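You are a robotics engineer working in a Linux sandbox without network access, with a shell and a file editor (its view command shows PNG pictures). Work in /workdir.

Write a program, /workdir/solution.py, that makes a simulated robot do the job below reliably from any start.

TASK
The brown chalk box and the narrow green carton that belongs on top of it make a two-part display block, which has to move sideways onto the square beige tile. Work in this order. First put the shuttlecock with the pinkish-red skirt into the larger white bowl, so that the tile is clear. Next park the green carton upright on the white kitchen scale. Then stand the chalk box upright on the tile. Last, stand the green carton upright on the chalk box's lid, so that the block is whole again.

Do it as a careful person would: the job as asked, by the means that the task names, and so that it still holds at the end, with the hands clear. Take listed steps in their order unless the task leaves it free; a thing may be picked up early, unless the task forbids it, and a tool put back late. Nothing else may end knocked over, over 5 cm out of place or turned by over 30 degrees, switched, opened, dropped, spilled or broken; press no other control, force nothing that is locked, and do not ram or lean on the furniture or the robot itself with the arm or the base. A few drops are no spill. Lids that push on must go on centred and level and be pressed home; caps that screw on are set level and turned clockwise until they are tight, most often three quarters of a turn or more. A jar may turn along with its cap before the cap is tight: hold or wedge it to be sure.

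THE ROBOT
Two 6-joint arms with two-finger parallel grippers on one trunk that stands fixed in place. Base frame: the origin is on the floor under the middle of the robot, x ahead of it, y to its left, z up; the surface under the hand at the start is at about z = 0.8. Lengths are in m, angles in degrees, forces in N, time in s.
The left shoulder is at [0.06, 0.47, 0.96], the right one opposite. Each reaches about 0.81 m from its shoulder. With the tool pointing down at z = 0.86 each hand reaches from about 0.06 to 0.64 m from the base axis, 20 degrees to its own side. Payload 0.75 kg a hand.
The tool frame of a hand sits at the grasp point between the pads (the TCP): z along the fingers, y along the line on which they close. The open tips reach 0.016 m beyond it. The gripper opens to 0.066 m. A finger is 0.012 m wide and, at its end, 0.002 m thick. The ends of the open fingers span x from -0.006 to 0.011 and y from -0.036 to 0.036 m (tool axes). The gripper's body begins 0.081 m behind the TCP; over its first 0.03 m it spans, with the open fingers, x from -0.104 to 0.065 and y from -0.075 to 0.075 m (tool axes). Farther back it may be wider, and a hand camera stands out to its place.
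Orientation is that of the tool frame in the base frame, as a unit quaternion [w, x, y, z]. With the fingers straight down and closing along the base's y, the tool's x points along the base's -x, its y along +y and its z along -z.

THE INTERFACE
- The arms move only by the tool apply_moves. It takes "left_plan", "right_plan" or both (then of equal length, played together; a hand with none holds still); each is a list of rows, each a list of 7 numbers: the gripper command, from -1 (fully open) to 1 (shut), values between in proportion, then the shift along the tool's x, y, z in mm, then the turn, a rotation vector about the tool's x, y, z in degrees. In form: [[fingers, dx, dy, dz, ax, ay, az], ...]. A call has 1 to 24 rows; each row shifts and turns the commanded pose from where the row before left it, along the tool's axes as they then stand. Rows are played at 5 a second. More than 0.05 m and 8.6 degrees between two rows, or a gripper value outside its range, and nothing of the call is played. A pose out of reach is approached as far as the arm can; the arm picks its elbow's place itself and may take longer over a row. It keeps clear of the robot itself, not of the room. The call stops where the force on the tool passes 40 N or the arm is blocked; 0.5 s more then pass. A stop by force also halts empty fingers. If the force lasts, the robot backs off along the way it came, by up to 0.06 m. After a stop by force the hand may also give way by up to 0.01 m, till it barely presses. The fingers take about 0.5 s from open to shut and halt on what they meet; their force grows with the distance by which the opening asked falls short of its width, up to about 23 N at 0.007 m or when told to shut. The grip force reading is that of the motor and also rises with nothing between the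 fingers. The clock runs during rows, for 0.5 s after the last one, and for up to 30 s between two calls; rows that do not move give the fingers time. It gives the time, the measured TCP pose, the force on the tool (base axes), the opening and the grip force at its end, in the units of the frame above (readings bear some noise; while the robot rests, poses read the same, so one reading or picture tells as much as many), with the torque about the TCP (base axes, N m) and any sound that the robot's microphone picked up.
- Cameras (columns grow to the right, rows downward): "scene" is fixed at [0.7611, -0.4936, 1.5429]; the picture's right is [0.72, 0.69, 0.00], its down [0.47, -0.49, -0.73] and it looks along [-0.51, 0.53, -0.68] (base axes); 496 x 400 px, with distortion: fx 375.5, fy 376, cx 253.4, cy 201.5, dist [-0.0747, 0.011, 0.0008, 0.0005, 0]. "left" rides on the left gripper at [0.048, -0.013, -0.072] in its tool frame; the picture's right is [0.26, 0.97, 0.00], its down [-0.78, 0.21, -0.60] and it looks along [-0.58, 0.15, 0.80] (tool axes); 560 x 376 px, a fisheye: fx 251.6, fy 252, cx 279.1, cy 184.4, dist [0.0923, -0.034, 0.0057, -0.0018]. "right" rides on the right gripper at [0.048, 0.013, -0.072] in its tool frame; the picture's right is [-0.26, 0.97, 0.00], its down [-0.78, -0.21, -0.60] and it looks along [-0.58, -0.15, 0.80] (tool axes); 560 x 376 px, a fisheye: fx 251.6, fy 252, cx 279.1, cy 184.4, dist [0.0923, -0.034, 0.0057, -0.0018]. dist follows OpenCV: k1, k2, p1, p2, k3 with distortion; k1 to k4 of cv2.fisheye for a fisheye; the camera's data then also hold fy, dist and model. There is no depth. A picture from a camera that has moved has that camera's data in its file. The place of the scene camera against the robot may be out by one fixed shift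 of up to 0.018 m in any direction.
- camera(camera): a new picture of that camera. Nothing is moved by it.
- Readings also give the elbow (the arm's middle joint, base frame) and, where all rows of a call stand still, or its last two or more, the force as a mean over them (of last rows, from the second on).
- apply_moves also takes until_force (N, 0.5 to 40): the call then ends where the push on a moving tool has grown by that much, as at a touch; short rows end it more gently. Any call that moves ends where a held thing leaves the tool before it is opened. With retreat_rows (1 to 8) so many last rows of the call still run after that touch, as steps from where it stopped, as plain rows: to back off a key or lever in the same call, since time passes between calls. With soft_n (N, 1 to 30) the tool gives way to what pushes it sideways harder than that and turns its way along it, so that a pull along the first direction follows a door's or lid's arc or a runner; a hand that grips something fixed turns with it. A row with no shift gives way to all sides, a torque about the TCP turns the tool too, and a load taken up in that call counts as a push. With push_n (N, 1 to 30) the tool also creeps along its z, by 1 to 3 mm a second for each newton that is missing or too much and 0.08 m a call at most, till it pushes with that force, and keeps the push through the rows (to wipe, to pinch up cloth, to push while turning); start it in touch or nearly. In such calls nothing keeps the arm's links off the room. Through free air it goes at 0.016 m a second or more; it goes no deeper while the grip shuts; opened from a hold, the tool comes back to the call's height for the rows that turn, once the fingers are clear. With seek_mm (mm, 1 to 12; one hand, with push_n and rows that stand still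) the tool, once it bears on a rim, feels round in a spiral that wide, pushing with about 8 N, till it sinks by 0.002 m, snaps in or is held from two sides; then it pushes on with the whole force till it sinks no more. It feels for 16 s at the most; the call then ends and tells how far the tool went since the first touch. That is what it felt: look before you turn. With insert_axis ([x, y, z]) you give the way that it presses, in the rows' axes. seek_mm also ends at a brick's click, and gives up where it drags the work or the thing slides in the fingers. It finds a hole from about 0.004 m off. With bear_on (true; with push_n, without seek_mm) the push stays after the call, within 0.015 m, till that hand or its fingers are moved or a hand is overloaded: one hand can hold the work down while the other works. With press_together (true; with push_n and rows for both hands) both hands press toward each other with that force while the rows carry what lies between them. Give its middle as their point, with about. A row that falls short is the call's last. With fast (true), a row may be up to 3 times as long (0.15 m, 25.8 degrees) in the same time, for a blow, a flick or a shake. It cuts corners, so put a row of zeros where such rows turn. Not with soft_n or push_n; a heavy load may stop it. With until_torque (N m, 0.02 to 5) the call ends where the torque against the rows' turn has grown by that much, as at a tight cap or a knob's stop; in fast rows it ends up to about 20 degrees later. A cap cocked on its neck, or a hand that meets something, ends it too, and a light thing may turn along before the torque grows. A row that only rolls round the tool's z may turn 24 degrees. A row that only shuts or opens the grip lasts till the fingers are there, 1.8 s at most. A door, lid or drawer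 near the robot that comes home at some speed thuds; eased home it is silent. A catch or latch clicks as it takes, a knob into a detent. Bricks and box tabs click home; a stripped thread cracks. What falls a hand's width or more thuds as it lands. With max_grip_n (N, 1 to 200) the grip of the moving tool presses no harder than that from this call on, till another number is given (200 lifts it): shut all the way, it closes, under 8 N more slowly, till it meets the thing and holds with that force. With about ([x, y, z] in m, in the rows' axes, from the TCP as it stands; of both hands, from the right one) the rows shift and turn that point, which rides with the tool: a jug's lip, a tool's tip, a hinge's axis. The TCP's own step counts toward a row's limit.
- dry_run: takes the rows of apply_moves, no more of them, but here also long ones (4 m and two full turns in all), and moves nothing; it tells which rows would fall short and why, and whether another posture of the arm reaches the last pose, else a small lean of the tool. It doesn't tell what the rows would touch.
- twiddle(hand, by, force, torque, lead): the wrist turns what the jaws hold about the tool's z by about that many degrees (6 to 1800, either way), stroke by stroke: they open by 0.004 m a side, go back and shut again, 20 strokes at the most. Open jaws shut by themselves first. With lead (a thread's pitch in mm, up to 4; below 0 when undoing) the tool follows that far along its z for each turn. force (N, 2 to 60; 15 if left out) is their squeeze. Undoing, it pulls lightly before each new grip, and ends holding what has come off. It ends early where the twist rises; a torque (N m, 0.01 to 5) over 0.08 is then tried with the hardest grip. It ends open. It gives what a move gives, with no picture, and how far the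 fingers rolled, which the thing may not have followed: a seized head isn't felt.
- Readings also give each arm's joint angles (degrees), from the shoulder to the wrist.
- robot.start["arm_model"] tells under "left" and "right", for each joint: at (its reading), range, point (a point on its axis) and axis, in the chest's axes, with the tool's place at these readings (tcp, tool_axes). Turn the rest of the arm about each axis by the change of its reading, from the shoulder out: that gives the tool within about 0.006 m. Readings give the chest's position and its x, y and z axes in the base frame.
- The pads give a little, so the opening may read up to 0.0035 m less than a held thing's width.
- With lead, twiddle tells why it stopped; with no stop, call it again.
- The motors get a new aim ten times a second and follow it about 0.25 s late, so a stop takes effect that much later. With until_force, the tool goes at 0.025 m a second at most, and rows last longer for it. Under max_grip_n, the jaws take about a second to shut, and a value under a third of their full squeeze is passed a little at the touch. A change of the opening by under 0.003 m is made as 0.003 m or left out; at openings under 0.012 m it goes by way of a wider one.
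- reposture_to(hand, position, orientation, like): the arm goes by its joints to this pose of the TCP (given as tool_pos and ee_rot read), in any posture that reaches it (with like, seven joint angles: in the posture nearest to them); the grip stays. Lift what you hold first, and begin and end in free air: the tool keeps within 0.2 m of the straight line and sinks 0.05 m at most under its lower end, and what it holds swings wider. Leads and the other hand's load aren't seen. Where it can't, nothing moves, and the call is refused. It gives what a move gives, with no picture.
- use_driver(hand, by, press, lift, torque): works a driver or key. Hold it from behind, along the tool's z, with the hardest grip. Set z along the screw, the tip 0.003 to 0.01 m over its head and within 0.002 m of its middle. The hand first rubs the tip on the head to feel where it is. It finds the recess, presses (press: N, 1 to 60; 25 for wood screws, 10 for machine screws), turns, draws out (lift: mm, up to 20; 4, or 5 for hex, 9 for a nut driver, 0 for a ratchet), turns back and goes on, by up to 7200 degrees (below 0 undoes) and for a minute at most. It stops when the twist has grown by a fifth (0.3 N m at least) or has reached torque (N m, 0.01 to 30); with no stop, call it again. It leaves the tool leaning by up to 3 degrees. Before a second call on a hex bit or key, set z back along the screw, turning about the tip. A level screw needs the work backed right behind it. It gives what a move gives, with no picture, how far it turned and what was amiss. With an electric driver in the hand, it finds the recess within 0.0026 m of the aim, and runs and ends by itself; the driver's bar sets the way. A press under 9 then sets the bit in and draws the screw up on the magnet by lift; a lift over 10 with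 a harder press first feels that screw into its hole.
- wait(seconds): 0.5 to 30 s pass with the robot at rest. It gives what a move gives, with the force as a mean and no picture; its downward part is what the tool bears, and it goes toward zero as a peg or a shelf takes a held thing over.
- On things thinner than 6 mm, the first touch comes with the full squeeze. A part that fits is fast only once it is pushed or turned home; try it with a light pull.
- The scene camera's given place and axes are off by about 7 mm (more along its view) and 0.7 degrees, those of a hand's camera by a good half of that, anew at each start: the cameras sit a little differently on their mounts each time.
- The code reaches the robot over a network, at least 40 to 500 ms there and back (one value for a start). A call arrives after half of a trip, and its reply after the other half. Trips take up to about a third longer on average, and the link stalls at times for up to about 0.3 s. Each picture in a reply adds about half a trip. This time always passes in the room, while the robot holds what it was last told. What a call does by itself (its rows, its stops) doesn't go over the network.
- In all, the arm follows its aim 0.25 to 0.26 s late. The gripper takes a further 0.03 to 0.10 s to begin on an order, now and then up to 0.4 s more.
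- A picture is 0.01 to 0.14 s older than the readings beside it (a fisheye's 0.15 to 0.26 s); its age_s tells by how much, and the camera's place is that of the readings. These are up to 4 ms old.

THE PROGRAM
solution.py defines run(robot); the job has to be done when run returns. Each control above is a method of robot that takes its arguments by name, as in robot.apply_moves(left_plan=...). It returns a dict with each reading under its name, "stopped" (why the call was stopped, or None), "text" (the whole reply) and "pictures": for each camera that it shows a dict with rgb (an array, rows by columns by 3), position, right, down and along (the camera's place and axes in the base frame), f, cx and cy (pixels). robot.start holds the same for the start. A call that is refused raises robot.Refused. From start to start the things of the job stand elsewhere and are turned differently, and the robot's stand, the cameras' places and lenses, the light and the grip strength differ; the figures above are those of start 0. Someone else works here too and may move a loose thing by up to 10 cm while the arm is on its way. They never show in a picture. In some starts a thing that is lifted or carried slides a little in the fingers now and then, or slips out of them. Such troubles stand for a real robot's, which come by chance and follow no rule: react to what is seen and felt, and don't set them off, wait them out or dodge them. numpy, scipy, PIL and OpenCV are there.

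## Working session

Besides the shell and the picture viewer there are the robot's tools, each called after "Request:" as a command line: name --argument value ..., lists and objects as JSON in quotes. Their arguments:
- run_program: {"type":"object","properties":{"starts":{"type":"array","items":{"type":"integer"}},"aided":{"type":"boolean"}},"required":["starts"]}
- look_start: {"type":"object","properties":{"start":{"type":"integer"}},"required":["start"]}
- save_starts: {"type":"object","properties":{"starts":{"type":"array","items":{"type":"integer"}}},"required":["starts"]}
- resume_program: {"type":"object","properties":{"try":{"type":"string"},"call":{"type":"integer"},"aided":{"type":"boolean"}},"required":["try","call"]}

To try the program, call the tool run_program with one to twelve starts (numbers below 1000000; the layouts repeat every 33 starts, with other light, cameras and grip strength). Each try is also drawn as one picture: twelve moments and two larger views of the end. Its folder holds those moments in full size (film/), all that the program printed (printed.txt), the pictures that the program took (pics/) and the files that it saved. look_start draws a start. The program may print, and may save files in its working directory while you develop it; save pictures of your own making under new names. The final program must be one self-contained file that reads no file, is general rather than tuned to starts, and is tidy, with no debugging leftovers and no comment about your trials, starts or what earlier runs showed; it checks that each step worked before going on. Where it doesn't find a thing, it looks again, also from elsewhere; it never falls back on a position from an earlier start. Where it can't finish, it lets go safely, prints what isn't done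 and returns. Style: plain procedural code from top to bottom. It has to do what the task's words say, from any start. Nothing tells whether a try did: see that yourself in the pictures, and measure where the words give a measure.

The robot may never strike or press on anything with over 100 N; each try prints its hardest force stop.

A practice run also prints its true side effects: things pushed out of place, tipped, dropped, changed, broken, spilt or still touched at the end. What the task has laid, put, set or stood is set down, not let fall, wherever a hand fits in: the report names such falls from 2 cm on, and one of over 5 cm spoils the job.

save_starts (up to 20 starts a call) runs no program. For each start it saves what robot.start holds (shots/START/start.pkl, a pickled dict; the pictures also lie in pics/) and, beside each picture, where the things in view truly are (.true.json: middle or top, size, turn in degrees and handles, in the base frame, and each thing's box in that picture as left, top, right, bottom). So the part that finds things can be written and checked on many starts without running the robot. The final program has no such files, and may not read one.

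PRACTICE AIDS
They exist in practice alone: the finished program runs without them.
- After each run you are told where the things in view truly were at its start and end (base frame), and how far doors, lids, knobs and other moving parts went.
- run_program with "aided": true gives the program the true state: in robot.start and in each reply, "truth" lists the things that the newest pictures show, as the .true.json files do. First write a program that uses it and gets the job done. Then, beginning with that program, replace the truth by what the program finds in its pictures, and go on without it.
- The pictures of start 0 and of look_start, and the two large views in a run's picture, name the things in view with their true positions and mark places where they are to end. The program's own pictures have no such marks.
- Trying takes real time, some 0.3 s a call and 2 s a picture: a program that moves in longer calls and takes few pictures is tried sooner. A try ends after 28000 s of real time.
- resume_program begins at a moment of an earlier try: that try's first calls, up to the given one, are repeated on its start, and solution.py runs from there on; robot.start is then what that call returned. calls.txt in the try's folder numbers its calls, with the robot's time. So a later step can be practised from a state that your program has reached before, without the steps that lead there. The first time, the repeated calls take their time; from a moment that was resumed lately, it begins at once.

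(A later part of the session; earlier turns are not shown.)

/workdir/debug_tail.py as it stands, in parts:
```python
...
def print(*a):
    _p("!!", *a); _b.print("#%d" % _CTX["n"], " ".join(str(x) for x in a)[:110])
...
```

View /workdir/v/a.png

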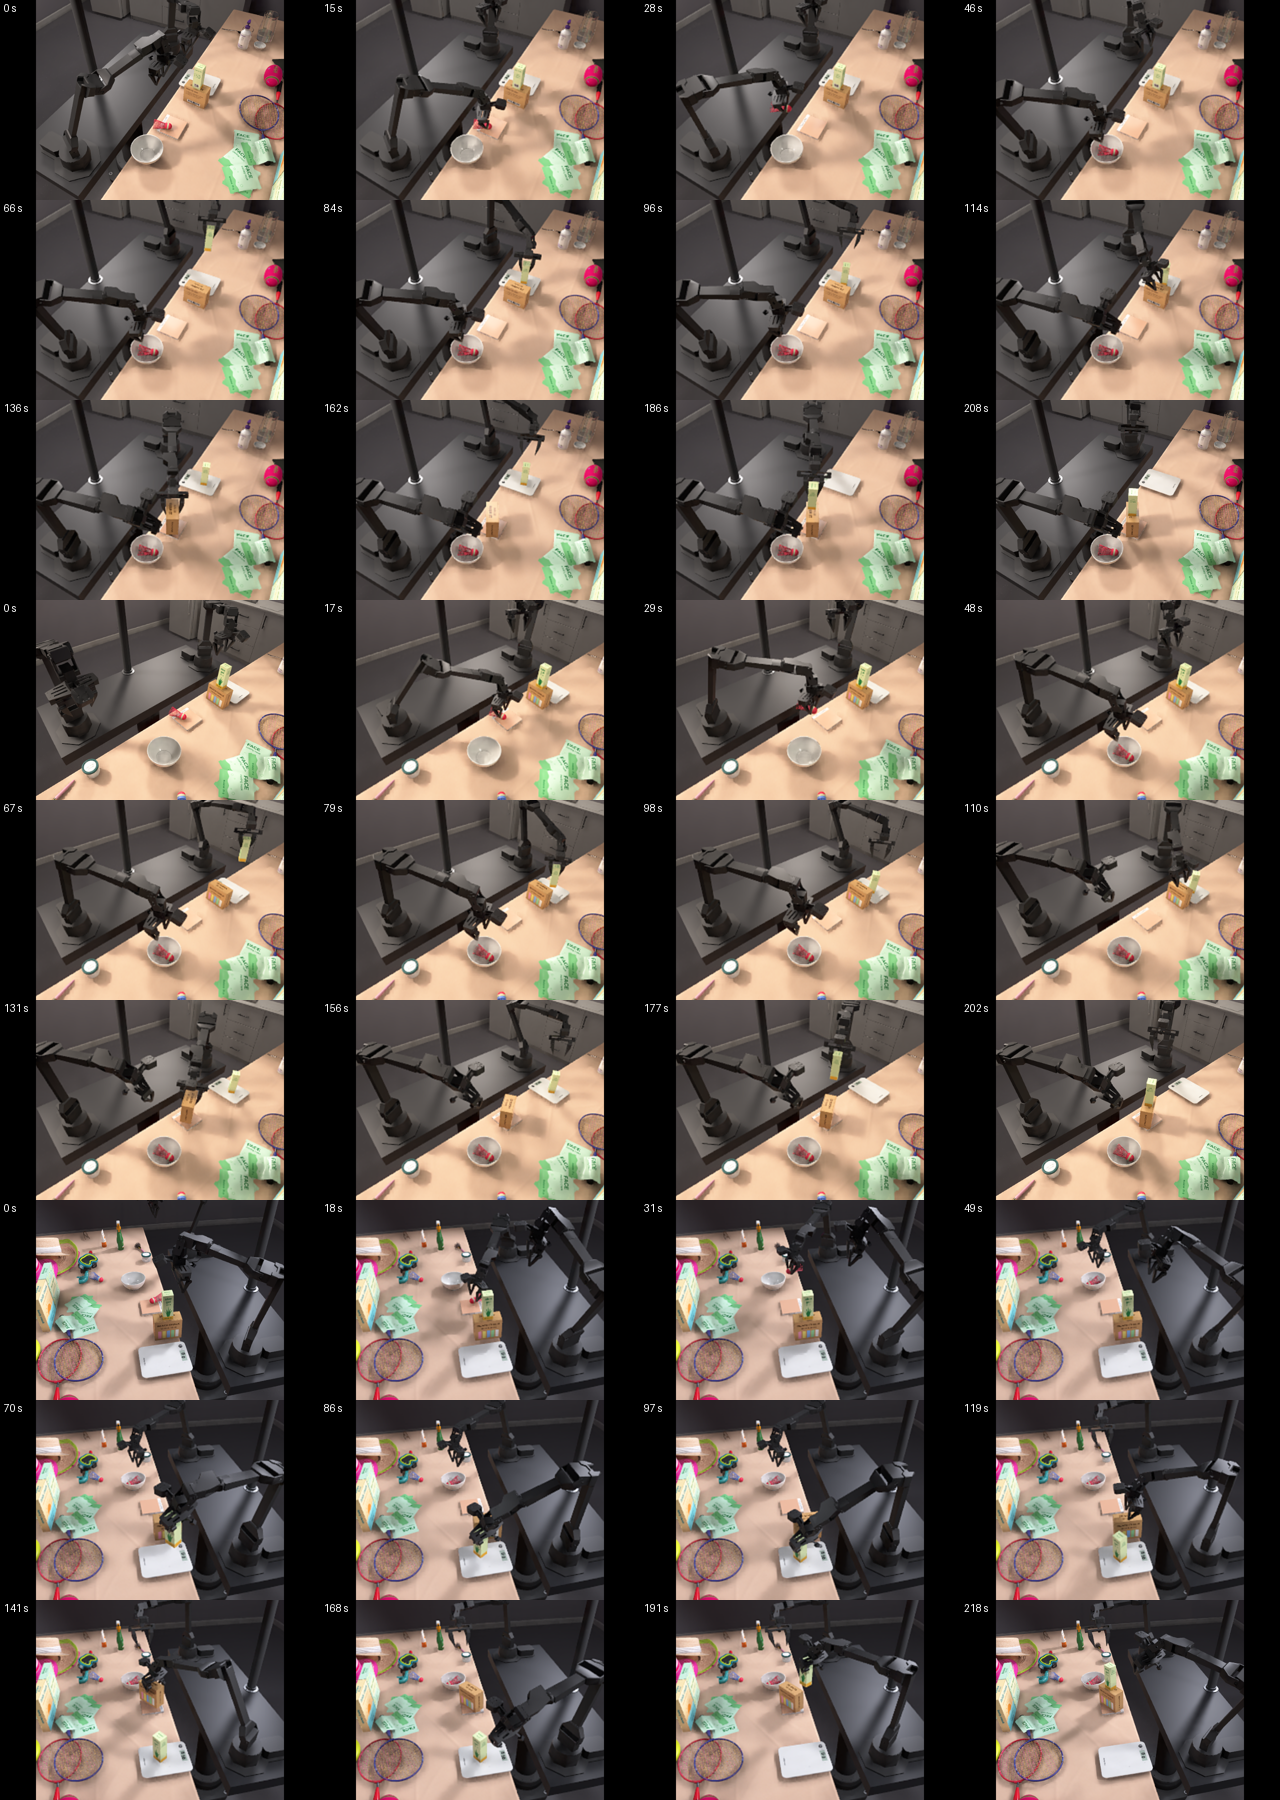

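View /workdir/v/b.png

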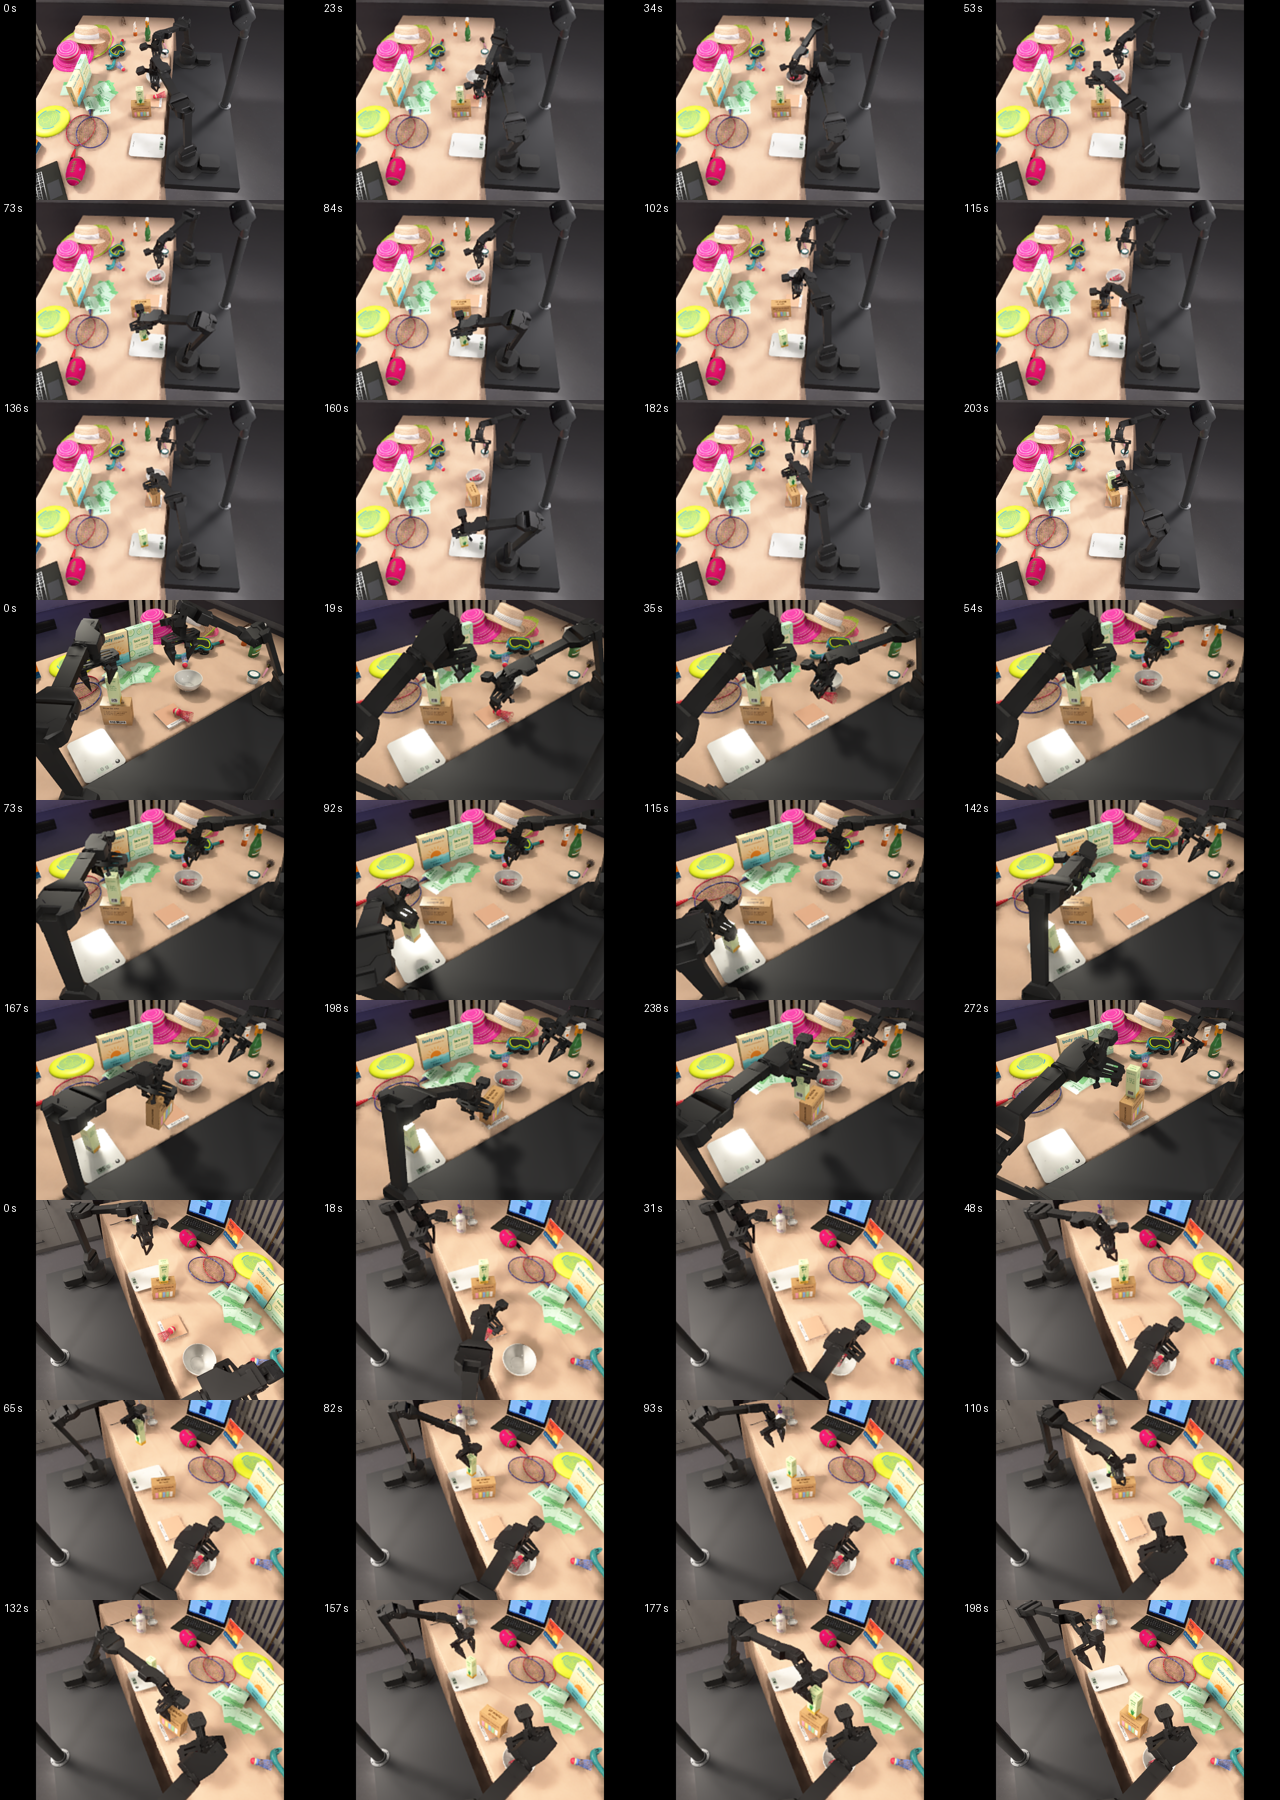

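Request:
run_program --starts '[26,27,28,29,30,31,32]'

```text
start 26: the program ran to its end; ended at 327 s after 217 calls; force stops 0; side effects: none; picture: runs/021_start26/film.png
truly, at the start (base frame, m): pink shuttlecock middle [0.311, -0.062, 0.831], turned -84.0 degrees; mixing bowl middle [0.367, -0.288, 0.834], turned -172.0 degrees; gel carton middle [0.465, 0.092, 0.986], turned 83.0 degrees; kitchen scale pan top [0.368, 0.35, 0.818], turned -90.0 degrees; chalk box middle [0.465, 0.092, 0.858], turned 83.0 degrees; swatch tile middle [0.35, -0.03, 0.806], turned -90.0 degrees; chalk box lid middle [0.465, 0.092, 0.918], turned to -0.0 degrees (shut 0.0, open 170.0); gel carton lid middle [0.466, 0.092, 1.055], turned to -0.0 degrees (shut 0.0, open 170.0); kitchen scale tare button middle [0.264, 0.295, 0.819], slid to -0.0 (shut 0.0, open 0.002); kitchen scale middle [0.35, 0.35, 0.809], turned -90.0 degrees
truly, at the end (base frame, m): pink shuttlecock middle [0.371, -0.283, 0.838], turned -95.0 degrees; mixing bowl middle [0.367, -0.288, 0.834], turned -172.0 degrees; gel carton middle [0.356, -0.045, 0.998], turned 32.0 degrees; kitchen scale pan top [0.368, 0.35, 0.818], turned -90.0 degrees; chalk box middle [0.355, -0.039, 0.87], turned 122.0 degrees; swatch tile middle [0.35, -0.03, 0.806], turned -90.0 degrees; chalk box lid middle [0.355, -0.039, 0.93], turned to -0.0 degrees (shut 0.0, open 170.0); gel carton lid middle [0.356, -0.045, 1.067], turned to -0.0 degrees (shut 0.0, open 170.0); kitchen scale tare button middle [0.264, 0.295, 0.819], slid to -0.0 (shut 0.0, open 0.002); lid middle [0.305, -0.57, 0.848], turned -90.0 degrees; kitchen scale middle [0.35, 0.35, 0.809], turned -90.0 degrees; blue shuttlecock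 middle [0.655, -0.368, 0.821], turned 25.0 degrees; aloe gel jar middle [0.305, -0.57, 0.825], turned -90.0 degrees
truly, parts that move: chalk box lid turns from 0 (shut) to 170 (open) degrees: -0 at the start, -0 to -0 on the way, -0 at the end; gel carton lid turns from 0 (shut) to 170 (open) degrees: -0 at the start, -0 to -0 on the way, -0 at the end; kitchen scale tare button slides from 0 (shut) to 2 (open) mm: -0 at the start, -0 to -0 on the way, -0 at the end
park carton on scale: the scale is not where it was
Done.

start 27: the program ran to its end; ended at 209 s after 155 calls; force stops 0; side effects: none; picture: runs/021_start27/film.png
truly, at the start (base frame, m): pink shuttlecock middle [0.311, -0.112, 0.831], turned -84.0 degrees; mixing bowl middle [0.445, -0.27, 0.834], turned 82.0 degrees; gel carton middle [0.373, 0.08, 0.986], turned 133.0 degrees; kitchen scale pan top [0.368, 0.3, 0.818], turned -90.0 degrees; chalk box middle [0.373, 0.08, 0.858], turned 133.0 degrees; swatch tile middle [0.35, -0.08, 0.806], turned -90.0 degrees; chalk box lid middle [0.373, 0.08, 0.918], turned to -0.0 degrees (shut 0.0, open 170.0); gel carton lid middle [0.373, 0.08, 1.055], turned to -0.0 degrees (shut 0.0, open 170.0); kitchen scale tare button middle [0.264, 0.245, 0.819], slid to -0.0 (shut 0.0, open 0.002); kitchen scale middle [0.35, 0.3, 0.809], turned -90.0 degrees
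truly, at the end (base frame, m): pink shuttlecock middle [0.45, -0.267, 0.838], turned -109.0 degrees; mixing bowl middle [0.445, -0.27, 0.834], turned 82.0 degrees; gel carton middle [0.36, -0.082, 0.998], turned 122.0 degrees; kitchen scale pan top [0.368, 0.3, 0.818], turned -90.0 degrees; chalk box middle [0.354, -0.083, 0.87], turned 120.0 degrees; swatch tile middle [0.35, -0.08, 0.806], turned -90.0 degrees; chalk box lid middle [0.354, -0.082, 0.93], turned to -0.0 degrees (shut 0.0, open 170.0); gel carton lid middle [0.36, -0.082, 1.067], turned to -0.0 degrees (shut 0.0, open 170.0); kitchen scale tare button middle [0.264, 0.245, 0.819], slid to -0.0 (shut 0.0, open 0.002); kitchen scale middle [0.35, 0.3, 0.809], turned -90.0 degrees; lid middle [0.305, -0.62, 0.848], turned -90.0 degrees; aloe gel jar middle [0.305, -0.62, 0.825], turned -90.0 degrees; blue shuttlecock middle [0.654, -0.418, 0.821], turned 25.0 degrees
truly, parts that move: chalk box lid turns from 0 (shut) to 170 (open) degrees: -0 at the start, -0 to -0 on the way, -0 at the end; gel carton lid turns from 0 (shut) to 170 (open) degrees: -0 at the start, -0 to -0 on the way, -0 at the end; kitchen scale tare button slides from 0 (shut) to 2 (open) mm: -0 at the start, -0 to -0 on the way, -0 at the end; gel carton tuck flap turns from 0 (shut) to 80 (open) degrees: 0.1 at the start, -0.6 to 1.1 on the way, 1.1 at the end
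Done.

start 28: the program ran to its end; ended at 314 s after 219 calls; force stops 0; side effects: none; picture: runs/021_start28/film.png
truly, at the start (base frame, m): pink shuttlecock middle [0.361, -0.062, 0.831], turned -84.0 degrees; mixing bowl middle [0.483, -0.233, 0.834], turned -84.0 degrees; gel carton middle [0.44, 0.105, 0.986], turned 171.0 degrees; kitchen scale pan top [0.418, 0.35, 0.818], turned -90.0 degrees; chalk box middle [0.44, 0.105, 0.858], turned 171.0 degrees; swatch tile middle [0.4, -0.03, 0.806], turned -90.0 degrees; chalk box lid middle [0.44, 0.105, 0.918], turned to -0.0 degrees (shut 0.0, open 170.0); gel carton lid middle [0.44, 0.105, 1.055], turned to -0.0 degrees (shut 0.0, open 170.0); kitchen scale tare button middle [0.314, 0.295, 0.819], slid to -0.0 (shut 0.0, open 0.002); kitchen scale middle [0.4, 0.35, 0.809], turned -90.0 degrees
truly, at the end (base frame, m): pink shuttlecock middle [0.488, -0.231, 0.838], turned -103.0 degrees; mixing bowl middle [0.483, -0.233, 0.834], turned -84.0 degrees; gel carton middle [0.405, -0.037, 0.998], turned 128.0 degrees; kitchen scale pan top [0.418, 0.35, 0.818], turned -90.0 degrees; chalk box middle [0.4, -0.035, 0.87], turned 128.0 degrees; swatch tile middle [0.4, -0.03, 0.806], turned -90.0 degrees; chalk box lid middle [0.401, -0.034, 0.93], turned to -0.0 degrees (shut 0.0, open 170.0); gel carton lid middle [0.405, -0.037, 1.067], turned to -0.0 degrees (shut 0.0, open 170.0); kitchen scale tare button middle [0.314, 0.295, 0.819], slid to -0.0 (shut 0.0, open 0.002); blue shuttlecock middle [0.704, -0.368, 0.821], turned 25.0 degrees; lid middle [0.355, -0.57, 0.848], turned -90.0 degrees; kitchen scale middle [0.4, 0.35, 0.809], turned -90.0 degrees
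truly, parts that move: chalk box lid turns from 0 (shut) to 170 (open) degrees: -0 at the start, -0 to -0 on the way, -0 at the end; gel carton lid turns from 0 (shut) to 170 (open) degrees: -0 at the start, -0 to -0 on the way, -0 at the end; kitchen scale tare button slides from 0 (shut) to 2 (open) mm: -0 at the start, -0 to -0 on the way, -0 at the end
park carton on scale: the scale is not where it was
Done.

start 29: the program ran to its end; ended at 216 s after 161 calls; force stops 0; side effects: none; picture: runs/021_start29/film.png
truly, at the start (base frame, m): pink shuttlecock middle [0.311, -0.012, 0.831], turned -84.0 degrees; mixing bowl middle [0.478, -0.198, 0.834], turned 179.0 degrees; gel carton middle [0.482, 0.201, 0.986], turned 116.0 degrees; kitchen scale pan top [0.368, 0.4, 0.818], turned -90.0 degrees; chalk box middle [0.482, 0.201, 0.858], turned 116.0 degrees; swatch tile middle [0.35, 0.02, 0.806], turned -90.0 degrees; chalk box lid middle [0.482, 0.201, 0.918], turned to -0.0 degrees (shut 0.0, open 170.0); gel carton lid middle [0.482, 0.201, 1.055], turned to -0.0 degrees (shut 0.0, open 170.0); kitchen scale tare button middle [0.264, 0.345, 0.819], slid to -0.0 (shut 0.0, open 0.002); kitchen scale middle [0.35, 0.4, 0.809], turned -90.0 degrees
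truly, at the end (base frame, m): pink shuttlecock middle [0.485, -0.195, 0.838], turned 138.0 degrees; mixing bowl middle [0.478, -0.198, 0.834], turned 179.0 degrees; gel carton middle [0.345, 0.012, 0.998], turned 119.0 degrees; kitchen scale pan top [0.368, 0.4, 0.818], turned -90.0 degrees; chalk box middle [0.351, 0.011, 0.87], turned 121.0 degrees; swatch tile middle [0.35, 0.02, 0.806], turned -90.0 degrees; chalk box lid middle [0.351, 0.011, 0.93], turned to -0.0 degrees (shut 0.0, open 170.0); gel carton lid middle [0.345, 0.013, 1.067], turned to -0.0 degrees (shut 0.0, open 170.0); kitchen scale tare button middle [0.264, 0.345, 0.819], slid to -0.0 (shut 0.0, open 0.002); lid middle [0.305, -0.52, 0.848], turned -90.0 degrees; blue shuttlecock middle [0.655, -0.318, 0.821], turned 25.0 degrees; aloe gel jar middle [0.305, -0.52, 0.825], turned -90.0 degrees; kitchen scale middle [0.35, 0.4, 0.809], turned -90.0 degrees
truly, parts that move: chalk box lid turns from 0 (shut) to 170 (open) degrees: -0 at the start, -0 to -0 on the way, -0 at the end; gel carton lid turns from 0 (shut) to 170 (open) degrees: -0 at the start, -0 to -0 on the way, -0 at the end; kitchen scale tare button slides from 0 (shut) to 2 (open) mm: -0 at the start, -0 to -0 on the way, -0 at the end
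Done.

start 30: the program ran to its end; ended at 337 s after 199 calls; force stops 0; side effects: none; picture: runs/021_start30/film.png
truly, at the start (base frame, m): pink shuttlecock middle [0.311, -0.062, 0.831], turned -84.0 degrees; mixing bowl middle [0.406, -0.196, 0.834], turned 91.0 degrees; gel carton middle [0.375, 0.162, 0.986], turned -123.0 degrees; kitchen scale pan top [0.368, 0.35, 0.818], turned -90.0 degrees; chalk box middle [0.375, 0.162, 0.858], turned -123.0 degrees; swatch tile middle [0.35, -0.03, 0.806], turned -90.0 degrees; chalk box lid middle [0.375, 0.162, 0.918], turned to -0.0 degrees (shut 0.0, open 170.0); gel carton lid middle [0.375, 0.162, 1.055], turned to -0.0 degrees (shut 0.0, open 170.0); kitchen scale tare button middle [0.264, 0.295, 0.819], slid to -0.0 (shut 0.0, open 0.002); kitchen scale middle [0.35, 0.35, 0.809], turned -90.0 degrees
truly, at the end (base frame, m): pink shuttlecock middle [0.41, -0.193, 0.838], turned -101.0 degrees; mixing bowl middle [0.406, -0.196, 0.834], turned 91.0 degrees; gel carton middle [0.359, -0.036, 0.998], turned -153.0 degrees; kitchen scale pan top [0.368, 0.35, 0.818], turned -90.0 degrees; chalk box middle [0.355, -0.039, 0.87], turned -63.0 degrees; swatch tile middle [0.35, -0.03, 0.806], turned -90.0 degrees; chalk box lid middle [0.355, -0.04, 0.93], turned to -0.0 degrees (shut 0.0, open 170.0); gel carton lid middle [0.358, -0.035, 1.067], turned to -0.0 degrees (shut 0.0, open 170.0); kitchen scale tare button middle [0.264, 0.295, 0.819], slid to -0.0 (shut 0.0, open 0.002); kitchen scale middle [0.35, 0.35, 0.809], turned -90.0 degrees; blue shuttlecock middle [0.655, -0.368, 0.821], turned 25.0 degrees
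truly, parts that move: chalk box lid turns from 0 (shut) to 170 (open) degrees: -0 at the start, -0 to 4.8 on the way, -0 at the end; gel carton lid turns from 0 (shut) to 170 (open) degrees: -0 at the start, -0 to -0 on the way, -0 at the end; kitchen scale tare button slides from 0 (shut) to 2 (open) mm: -0 at the start, -0 to -0 on the way, -0 at the end; gel carton tuck flap turns from 0 (shut) to 80 (open) degrees: 0.1 at the start, 0.1 to 1.1 on the way, 1.1 at the end; chalk box tuck flap turns from 0 (shut) to 80 (open) degrees: -2.2 at the start, -2.2 to -2.2 on the way, -2.2 at the end
stand box on tile: stopped in row 2 (left hand): the held thing left the tool; the commanded pose is now the measured one
stand box on tile: stopped in row 2 (left hand): the held thing left the tool; the commanded pose is now the measured one
Done.

start 31: the program ran to its end; ended at 208 s after 158 calls; force stops 0; side effects: none; picture: runs/021_start31/film.png
truly, at the start (base frame, m): pink shuttlecock middle [0.311, -0.062, 0.831], turned -84.0 degrees; mixing bowl middle [0.329, -0.202, 0.834], turned -8.0 degrees; gel carton middle [0.331, 0.153, 0.986], turned 27.0 degrees; kitchen scale pan top [0.368, 0.35, 0.818], turned -90.0 degrees; chalk box middle [0.331, 0.153, 0.858], turned 27.0 degrees; swatch tile middle [0.35, -0.03, 0.806], turned -90.0 degrees; chalk box lid middle [0.331, 0.153, 0.918], turned to -0.0 degrees (shut 0.0, open 170.0); gel carton lid middle [0.331, 0.153, 1.055], turned to -0.0 degrees (shut 0.0, open 170.0); kitchen scale tare button middle [0.264, 0.295, 0.819], slid to -0.0 (shut 0.0, open 0.002); kitchen scale middle [0.35, 0.35, 0.809], turned -90.0 degrees
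truly, at the end (base frame, m): pink shuttlecock middle [0.333, -0.2, 0.838], turned -106.0 degrees; mixing bowl middle [0.329, -0.202, 0.834], turned -8.0 degrees; gel carton middle [0.347, -0.045, 0.998], turned 24.0 degrees; kitchen scale pan top [0.368, 0.35, 0.818], turned -90.0 degrees; chalk box middle [0.345, -0.044, 0.87], turned -62.0 degrees; swatch tile middle [0.35, -0.03, 0.806], turned -90.0 degrees; chalk box lid middle [0.344, -0.044, 0.93], turned to -0.0 degrees (shut 0.0, open 170.0); gel carton lid middle [0.348, -0.046, 1.067], turned to -0.0 degrees (shut 0.0, open 170.0); kitchen scale tare button middle [0.264, 0.295, 0.819], slid to -0.0 (shut 0.0, open 0.002); lid middle [0.305, -0.57, 0.848], turned -90.0 degrees; kitchen scale middle [0.35, 0.35, 0.809], turned -90.0 degrees; blue shuttlecock middle [0.655, -0.368, 0.821], turned 25.0 degrees
truly, parts that move: chalk box lid turns from 0 (shut) to 170 (open) degrees: -0 at the start, -0 to -0 on the way, -0 at the end; gel carton lid turns from 0 (shut) to 170 (open) degrees: -0 at the start, -0 to -0 on the way, -0 at the end; kitchen scale tare button slides from 0 (shut) to 2 (open) mm: -0 at the start, -0 to -0 on the way, -0 at the end
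Done.

start 32: the program ran to its end; ended at 224 s after 154 calls; force stops 0; side effects: none; picture: runs/021_start32/film.png
truly, at the start (base frame, m): pink shuttlecock middle [0.261, -0.062, 0.831], turned -84.0 degrees; mixing bowl middle [0.347, -0.226, 0.834], turned 115.0 degrees; gel carton middle [0.358, 0.124, 0.986], turned -152.0 degrees; kitchen scale pan top [0.318, 0.35, 0.818], turned -90.0 degrees; chalk box middle [0.358, 0.124, 0.858], turned -152.0 degrees; swatch tile middle [0.3, -0.03, 0.806], turned -90.0 degrees; chalk box lid middle [0.358, 0.124, 0.918], turned to -0.0 degrees (shut 0.0, open 170.0); gel carton lid middle [0.358, 0.124, 1.055], turned to -0.0 degrees (shut 0.0, open 170.0); kitchen scale tare button middle [0.214, 0.295, 0.819], slid to -0.0 (shut 0.0, open 0.002); kitchen scale middle [0.3, 0.35, 0.809], turned -90.0 degrees
truly, at the end (base frame, m): pink shuttlecock middle [0.352, -0.224, 0.838], turned -103.0 degrees; mixing bowl middle [0.347, -0.226, 0.834], turned 115.0 degrees; gel carton middle [0.303, -0.033, 0.998], turned -160.0 degrees; kitchen scale pan top [0.318, 0.35, 0.818], turned -90.0 degrees; chalk box middle [0.3, -0.033, 0.87], turned 113.0 degrees; swatch tile middle [0.3, -0.03, 0.806], turned -90.0 degrees; chalk box lid middle [0.301, -0.033, 0.93], turned to -0.0 degrees (shut 0.0, open 170.0); gel carton lid middle [0.302, -0.033, 1.067], turned to -0.0 degrees (shut 0.0, open 170.0); kitchen scale tare button middle [0.214, 0.295, 0.819], slid to -0.0 (shut 0.0, open 0.002); kitchen scale middle [0.3, 0.35, 0.809], turned -90.0 degrees; lid middle [0.255, -0.57, 0.848], turned -90.0 degrees; aloe gel jar middle [0.255, -0.57, 0.825], turned -90.0 degrees; blue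 shuttlecock middle [0.604, -0.368, 0.821], turned 25.0 degrees
truly, parts that move: chalk box lid turns from 0 (shut) to 170 (open) degrees: -0 at the start, -0 to -0 on the way, -0 at the end; gel carton lid turns from 0 (shut) to 170 (open) degrees: -0 at the start, -0 to -0 on the way, -0 at the end; kitchen scale tare button slides from 0 (shut) to 2 (open) mm: -0 at the start, -0 to -0 on the way, -0 at the end; gel carton tuck flap turns from 0 (shut) to 80 (open) degrees: 0.1 at the start, 0.1 to 1.1 on the way, 1.1 at the end; after sun lotion pump bottle pump slides from 0 (shut) to 13 (open) mm: -0 at the start, -0 to -0 on the way, -0 at the end
Done.
```

```bash
cd /workdir && md5sum solution.py runs/021_start26/solution.py && python3 - <<'E'
from PIL import Image
for name,ss in (('a',(26,28,30)),('b',(27,29,31,32))):
    ims=[Image.open(f'runs/021_start{s}/film.png').crop((0,0,1280,600)) for s in ss]
    o=Image.new('RGB',(1280,600*len(ss)))
    for i,m in enumerate(ims): o.paste(m,(0,600*i))
    o.save(f'v/{name}.png')
E
ls runs/021_start26/pics | head -80; head -70 runs/021_start26/calls.txt | cut -c1-160
```

```text
af81d60a472bd36f78a2d5bc0a5ae6d6  solution.py
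af81d60a472bd36f78a2d5bc0a5ae6d6  runs/021_start26/solution.py
000_left.json
000_left.png
000_right.json
000_right.png
000_scene.json
000_scene.png
003_right.json
003_right.png
004_right.json
004_right.png
008_right.json
008_right.png
010_right.json
010_right.png
023_right.json
023_right.png
025_right.json
025_right.png
033_right.json
033_right.png
034_left.json
034_left.png
035_left.json
035_left.png
038_left.json
038_left.png
040_left.json
040_left.png
042_left.json
042_left.png
056_left.json
056_left.png
096_left.json
096_left.png
099_left.json
099_left.png
101_left.json
101_left.png
104_left.json
104_left.png
106_left.json
106_left.png
119_left.json
119_left.png
122_left.json
122_left.png
124_left.json
124_left.png
126_left.json
126_left.png
156_left.json
156_left.png
160_right.json
160_right.png
162_right.json
162_right.png
164_left.json
164_left.png
166_left.json
166_left.png
169_left.json
169_left.png
171_left.json
171_left.png
182_right.json
182_right.png
184_right.json
184_right.png
210_right.json
210_right.png
212_right.json
212_right.png
214_left.json
214_left.png
216_left.json
216_left.png
218_left.json
218_left.png
229_right.json
229_right.png
1 2.4 s apply_moves
2 4.3 s apply_moves
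3 4.5 s camera
4 5.5 s camera
5 11.7 s apply_moves
6 11.9 s camera
7 14.7 s apply_moves
8 15.0 s camera
9 17.8 s apply_moves
10 18.9 s apply_moves
11 20.1 s apply_moves
12 21.2 s apply_moves
13 24.0 s apply_moves
14 25.5 s apply_moves
15 26.8 s apply_moves
16 28.3 s apply_moves
17 30.7 s apply_moves
18 30.9 s camera
19 34.0 s apply_moves
20 34.2 s camera
21 36.5 s apply_moves
22 37.8 s apply_moves
23 39.4 s apply_moves
24 41.3 s apply_moves
25 43.1 s apply_moves
26 43.3 s camera
27 44.1 s camera
28 47.2 s camera
29 52.4 s apply_moves
30 52.6 s camera
31 54.9 s apply_moves
32 55.1 s camera
33 57.0 s apply_moves
34 57.3 s camera
35 59.7 s apply_moves
36 60.7 s apply_moves
37 61.8 s apply_moves
38 64.0 s apply_moves
39 66.1 s apply_moves
40 67.7 s apply_moves
41 68.8 s apply_moves
42 70.0 s apply_moves
43 74.5 s apply_moves
44 76.7 s apply_moves
45 76.9 s camera
46 79.2 s apply_moves
47 81.5 s apply_moves
48 86.1 s apply_moves
49 87.5 s apply_moves
50 88.4 s apply_moves
51 89.3 s apply_moves
52 90.3 s apply_moves
53 91.2 s apply_moves
54 92.2 s apply_moves
55 93.1 s apply_moves
56 94.0 s apply_moves
57 95.0 s apply_moves
58 95.9 s apply_moves
59 96.8 s apply_moves
60 97.8 s apply_moves
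61 98.7 s apply_moves
62 99.7 s apply_moves
63 100.6 s apply_moves
64 101.6 s apply_moves
65 102.5 s apply_moves
66 103.5 s apply_moves
67 104.4 s apply_moves
68 105.4 s apply_moves
69 106.3 s apply_moves
70 107.3 s apply_moves
```

View /workdir/v/a.png

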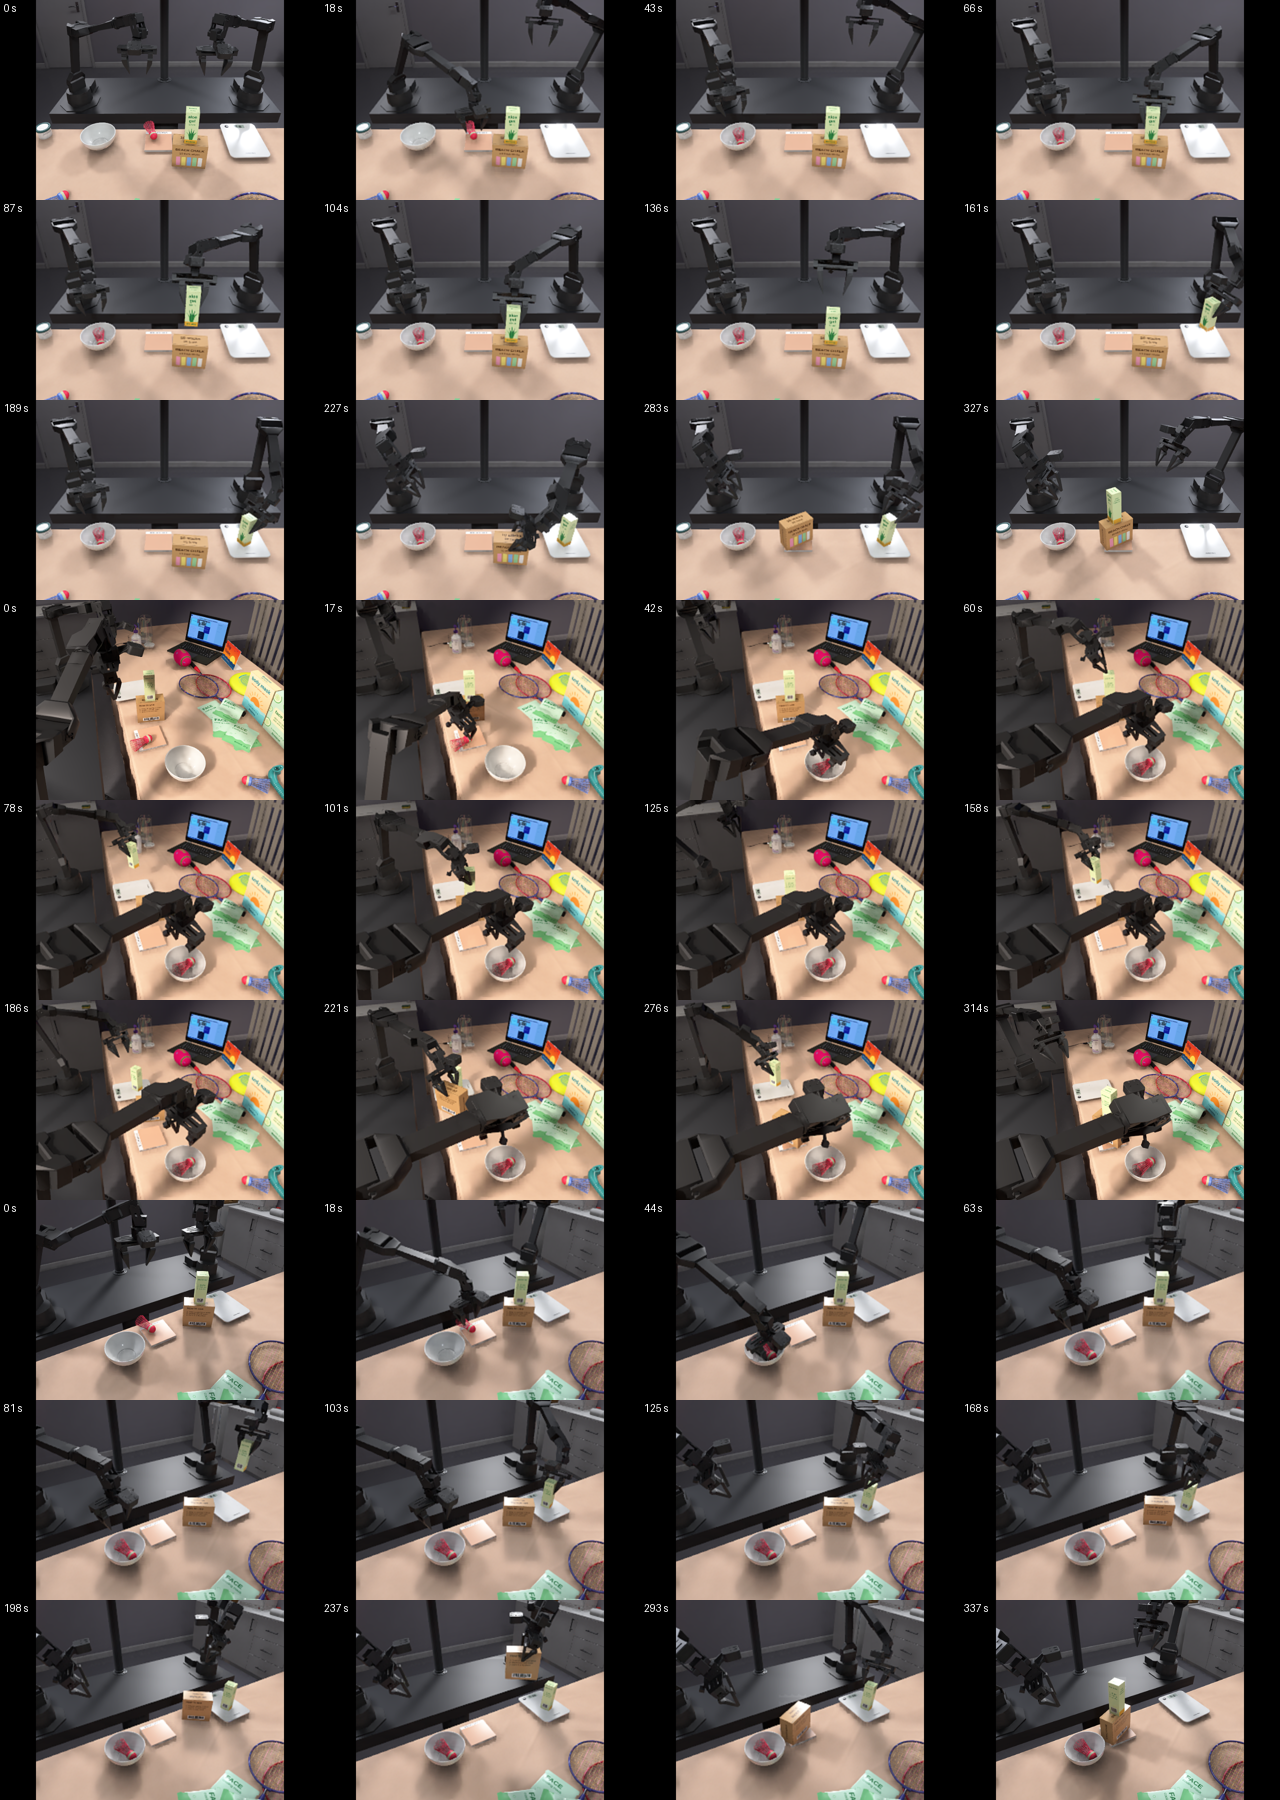

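View /workdir/v/b.png

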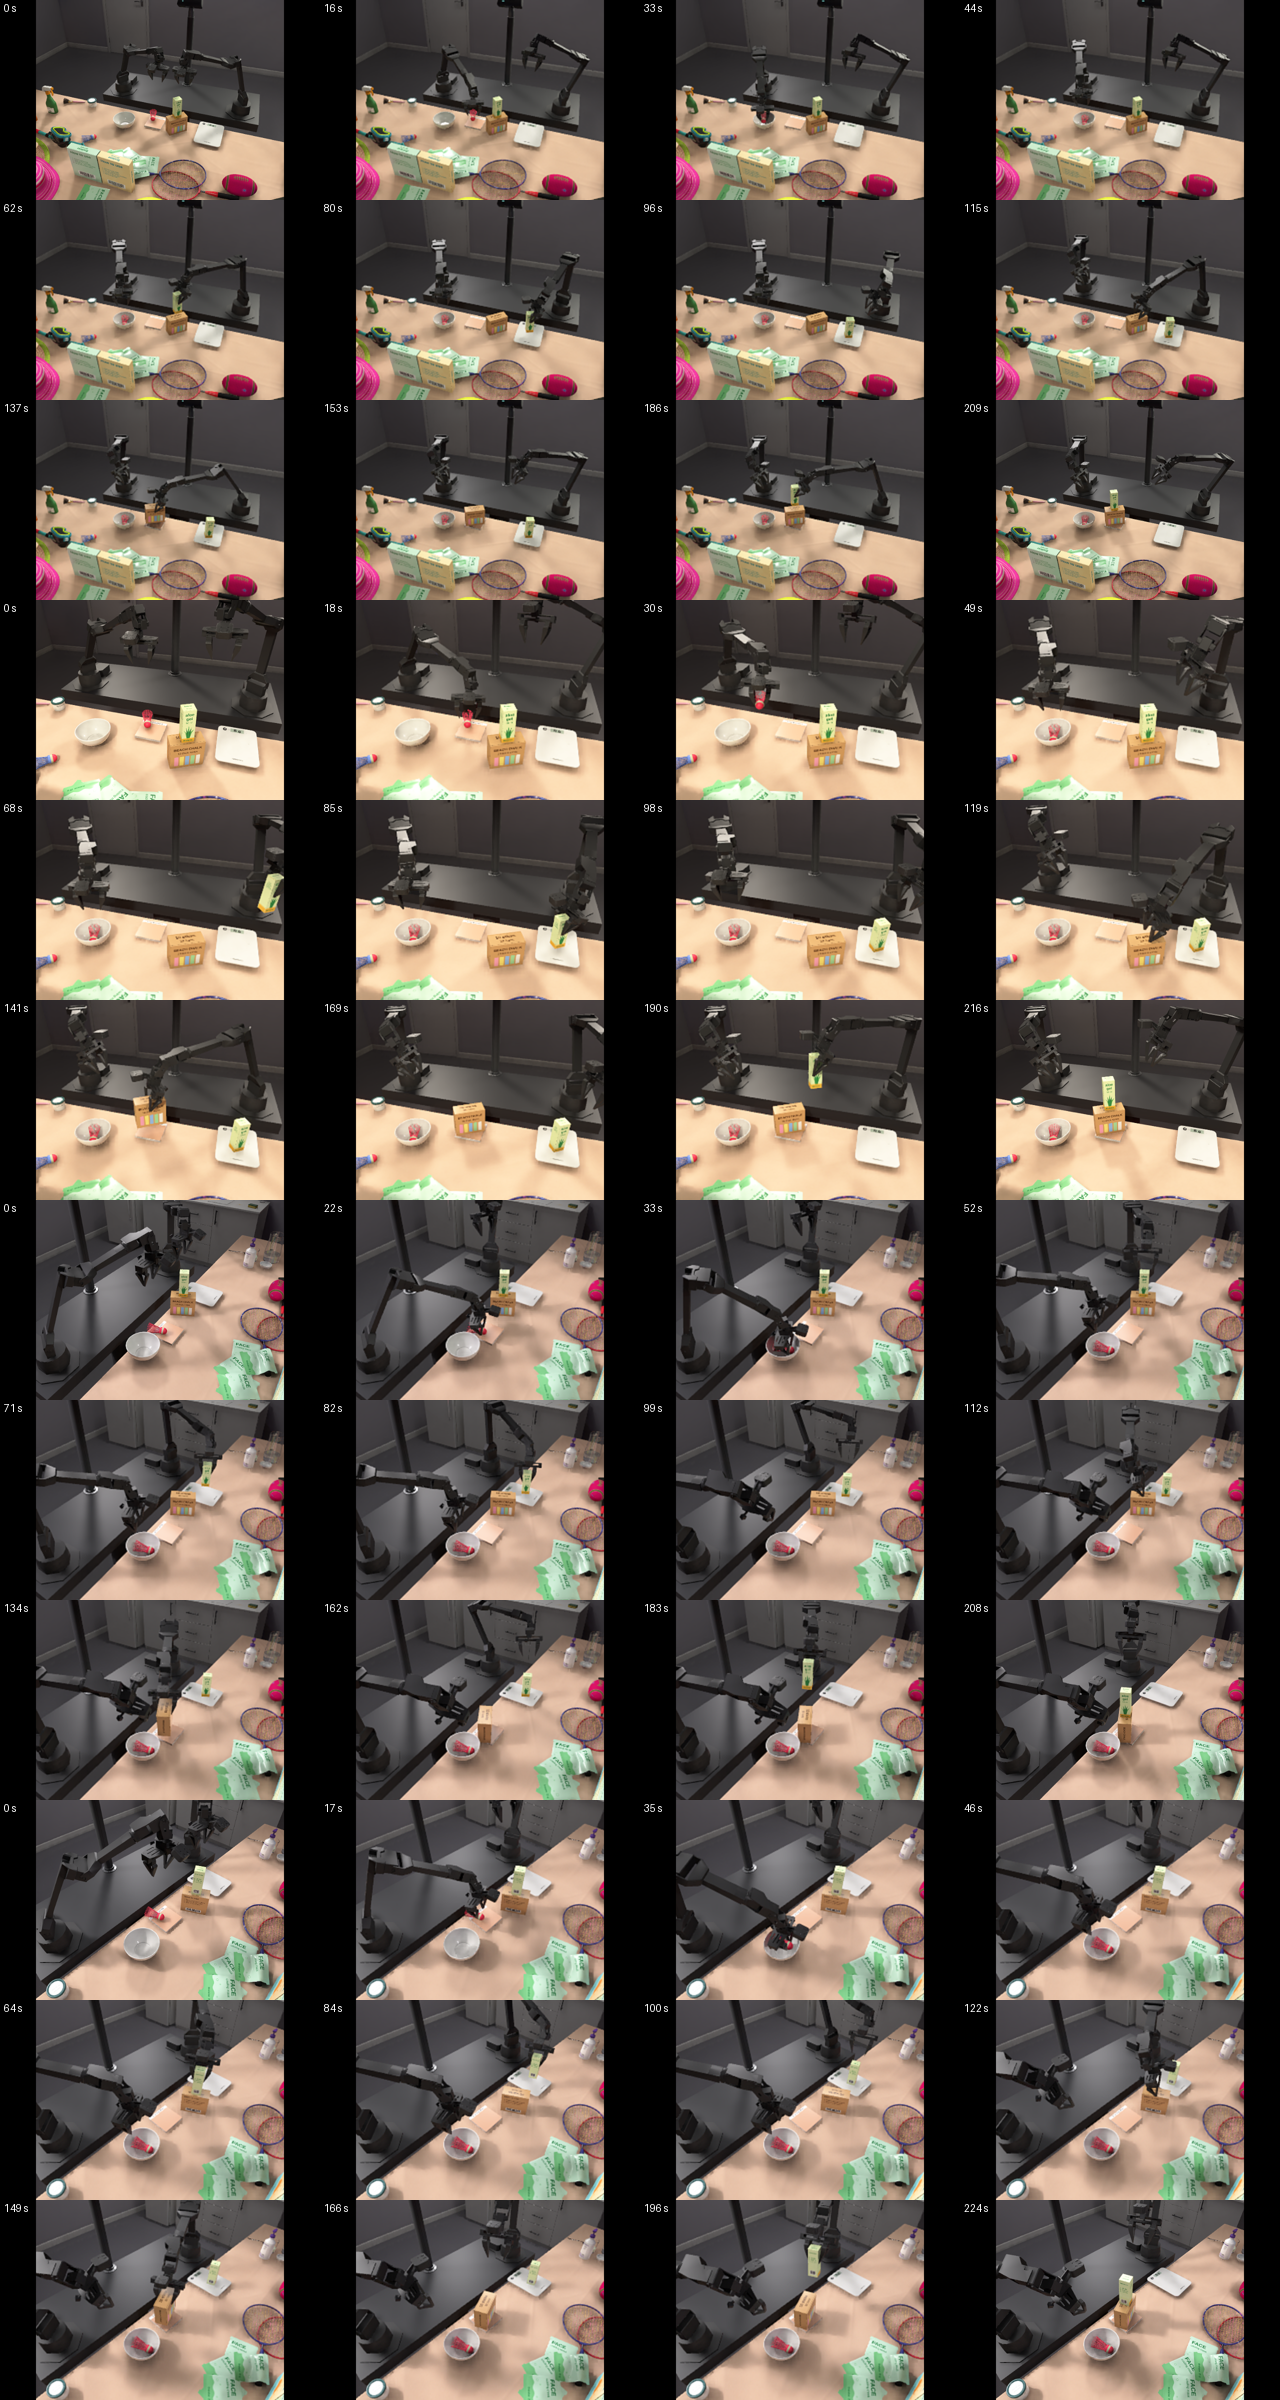

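```bash
cd /workdir && ls runs/021_start28/pics | grep left.png | tr '\n' ' '; python3 - <<'E'
from PIL import Image
import glob
rows=[]
for s in (26,28):
    fs=sorted(glob.glob(f'runs/021_start{s}/pics/*_left.png'))
    print(s,[f[-12:-9] for f in fs])
    rows.append([fs[i] for i in (1,6,12)])
o=Image.new('RGB',(560*3,376*2))
for r,fs in enumerate(rows):
    for c,f in enumerate(fs): o.paste(Image.open(f),(560*c,376*r)); print(f)
o.save('v/a.png')
E
cat runs/021_start26/pics/056_left.json
```

```text
000_left.png 036_left.png 037_left.png 041_left.png 043_left.png 045_left.png 048_left.png 062_left.png 100_left.png 103_left.png 105_left.png 108_left.png 110_left.png 123_left.png 126_left.png 153_left.png 162_left.png 164_left.png 166_left.png 168_left.png 170_left.png 215_left.png 217_left.png 219_left.png 26 ['000', '034', '035', '038', '040', '042', '056', '096', '099', '101', '104', '106', '119', '122', '124', '126', '156', '164', '166', '169', '171', '214', '216', '218']
28 ['000', '036', '037', '041', '043', '045', '048', '062', '100', '103', '105', '108', '110', '123', '126', '153', '162', '164', '166', '168', '170', '215', '217', '219']
runs/021_start26/pics/034_left.png
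runs/021_start26/pics/056_left.png
runs/021_start26/pics/119_left.png
runs/021_start28/pics/036_left.png
runs/021_start28/pics/048_left.png
runs/021_start28/pics/110_left.png
{"position": [0.3117, 0.4901, 1.0194], "right": [0.8012, 0.5813, -0.1421], "down": [0.2326, -0.0838, 0.9689], "along": [0.5514, -0.8093, -0.2023], "f": 251.6, "cx": 279.1, "cy": 184.4, "fy": 252.0, "dist": [0.0923, -0.034, 0.0057, -0.0018], "model": "fisheye", "age_s": 0.203}
```

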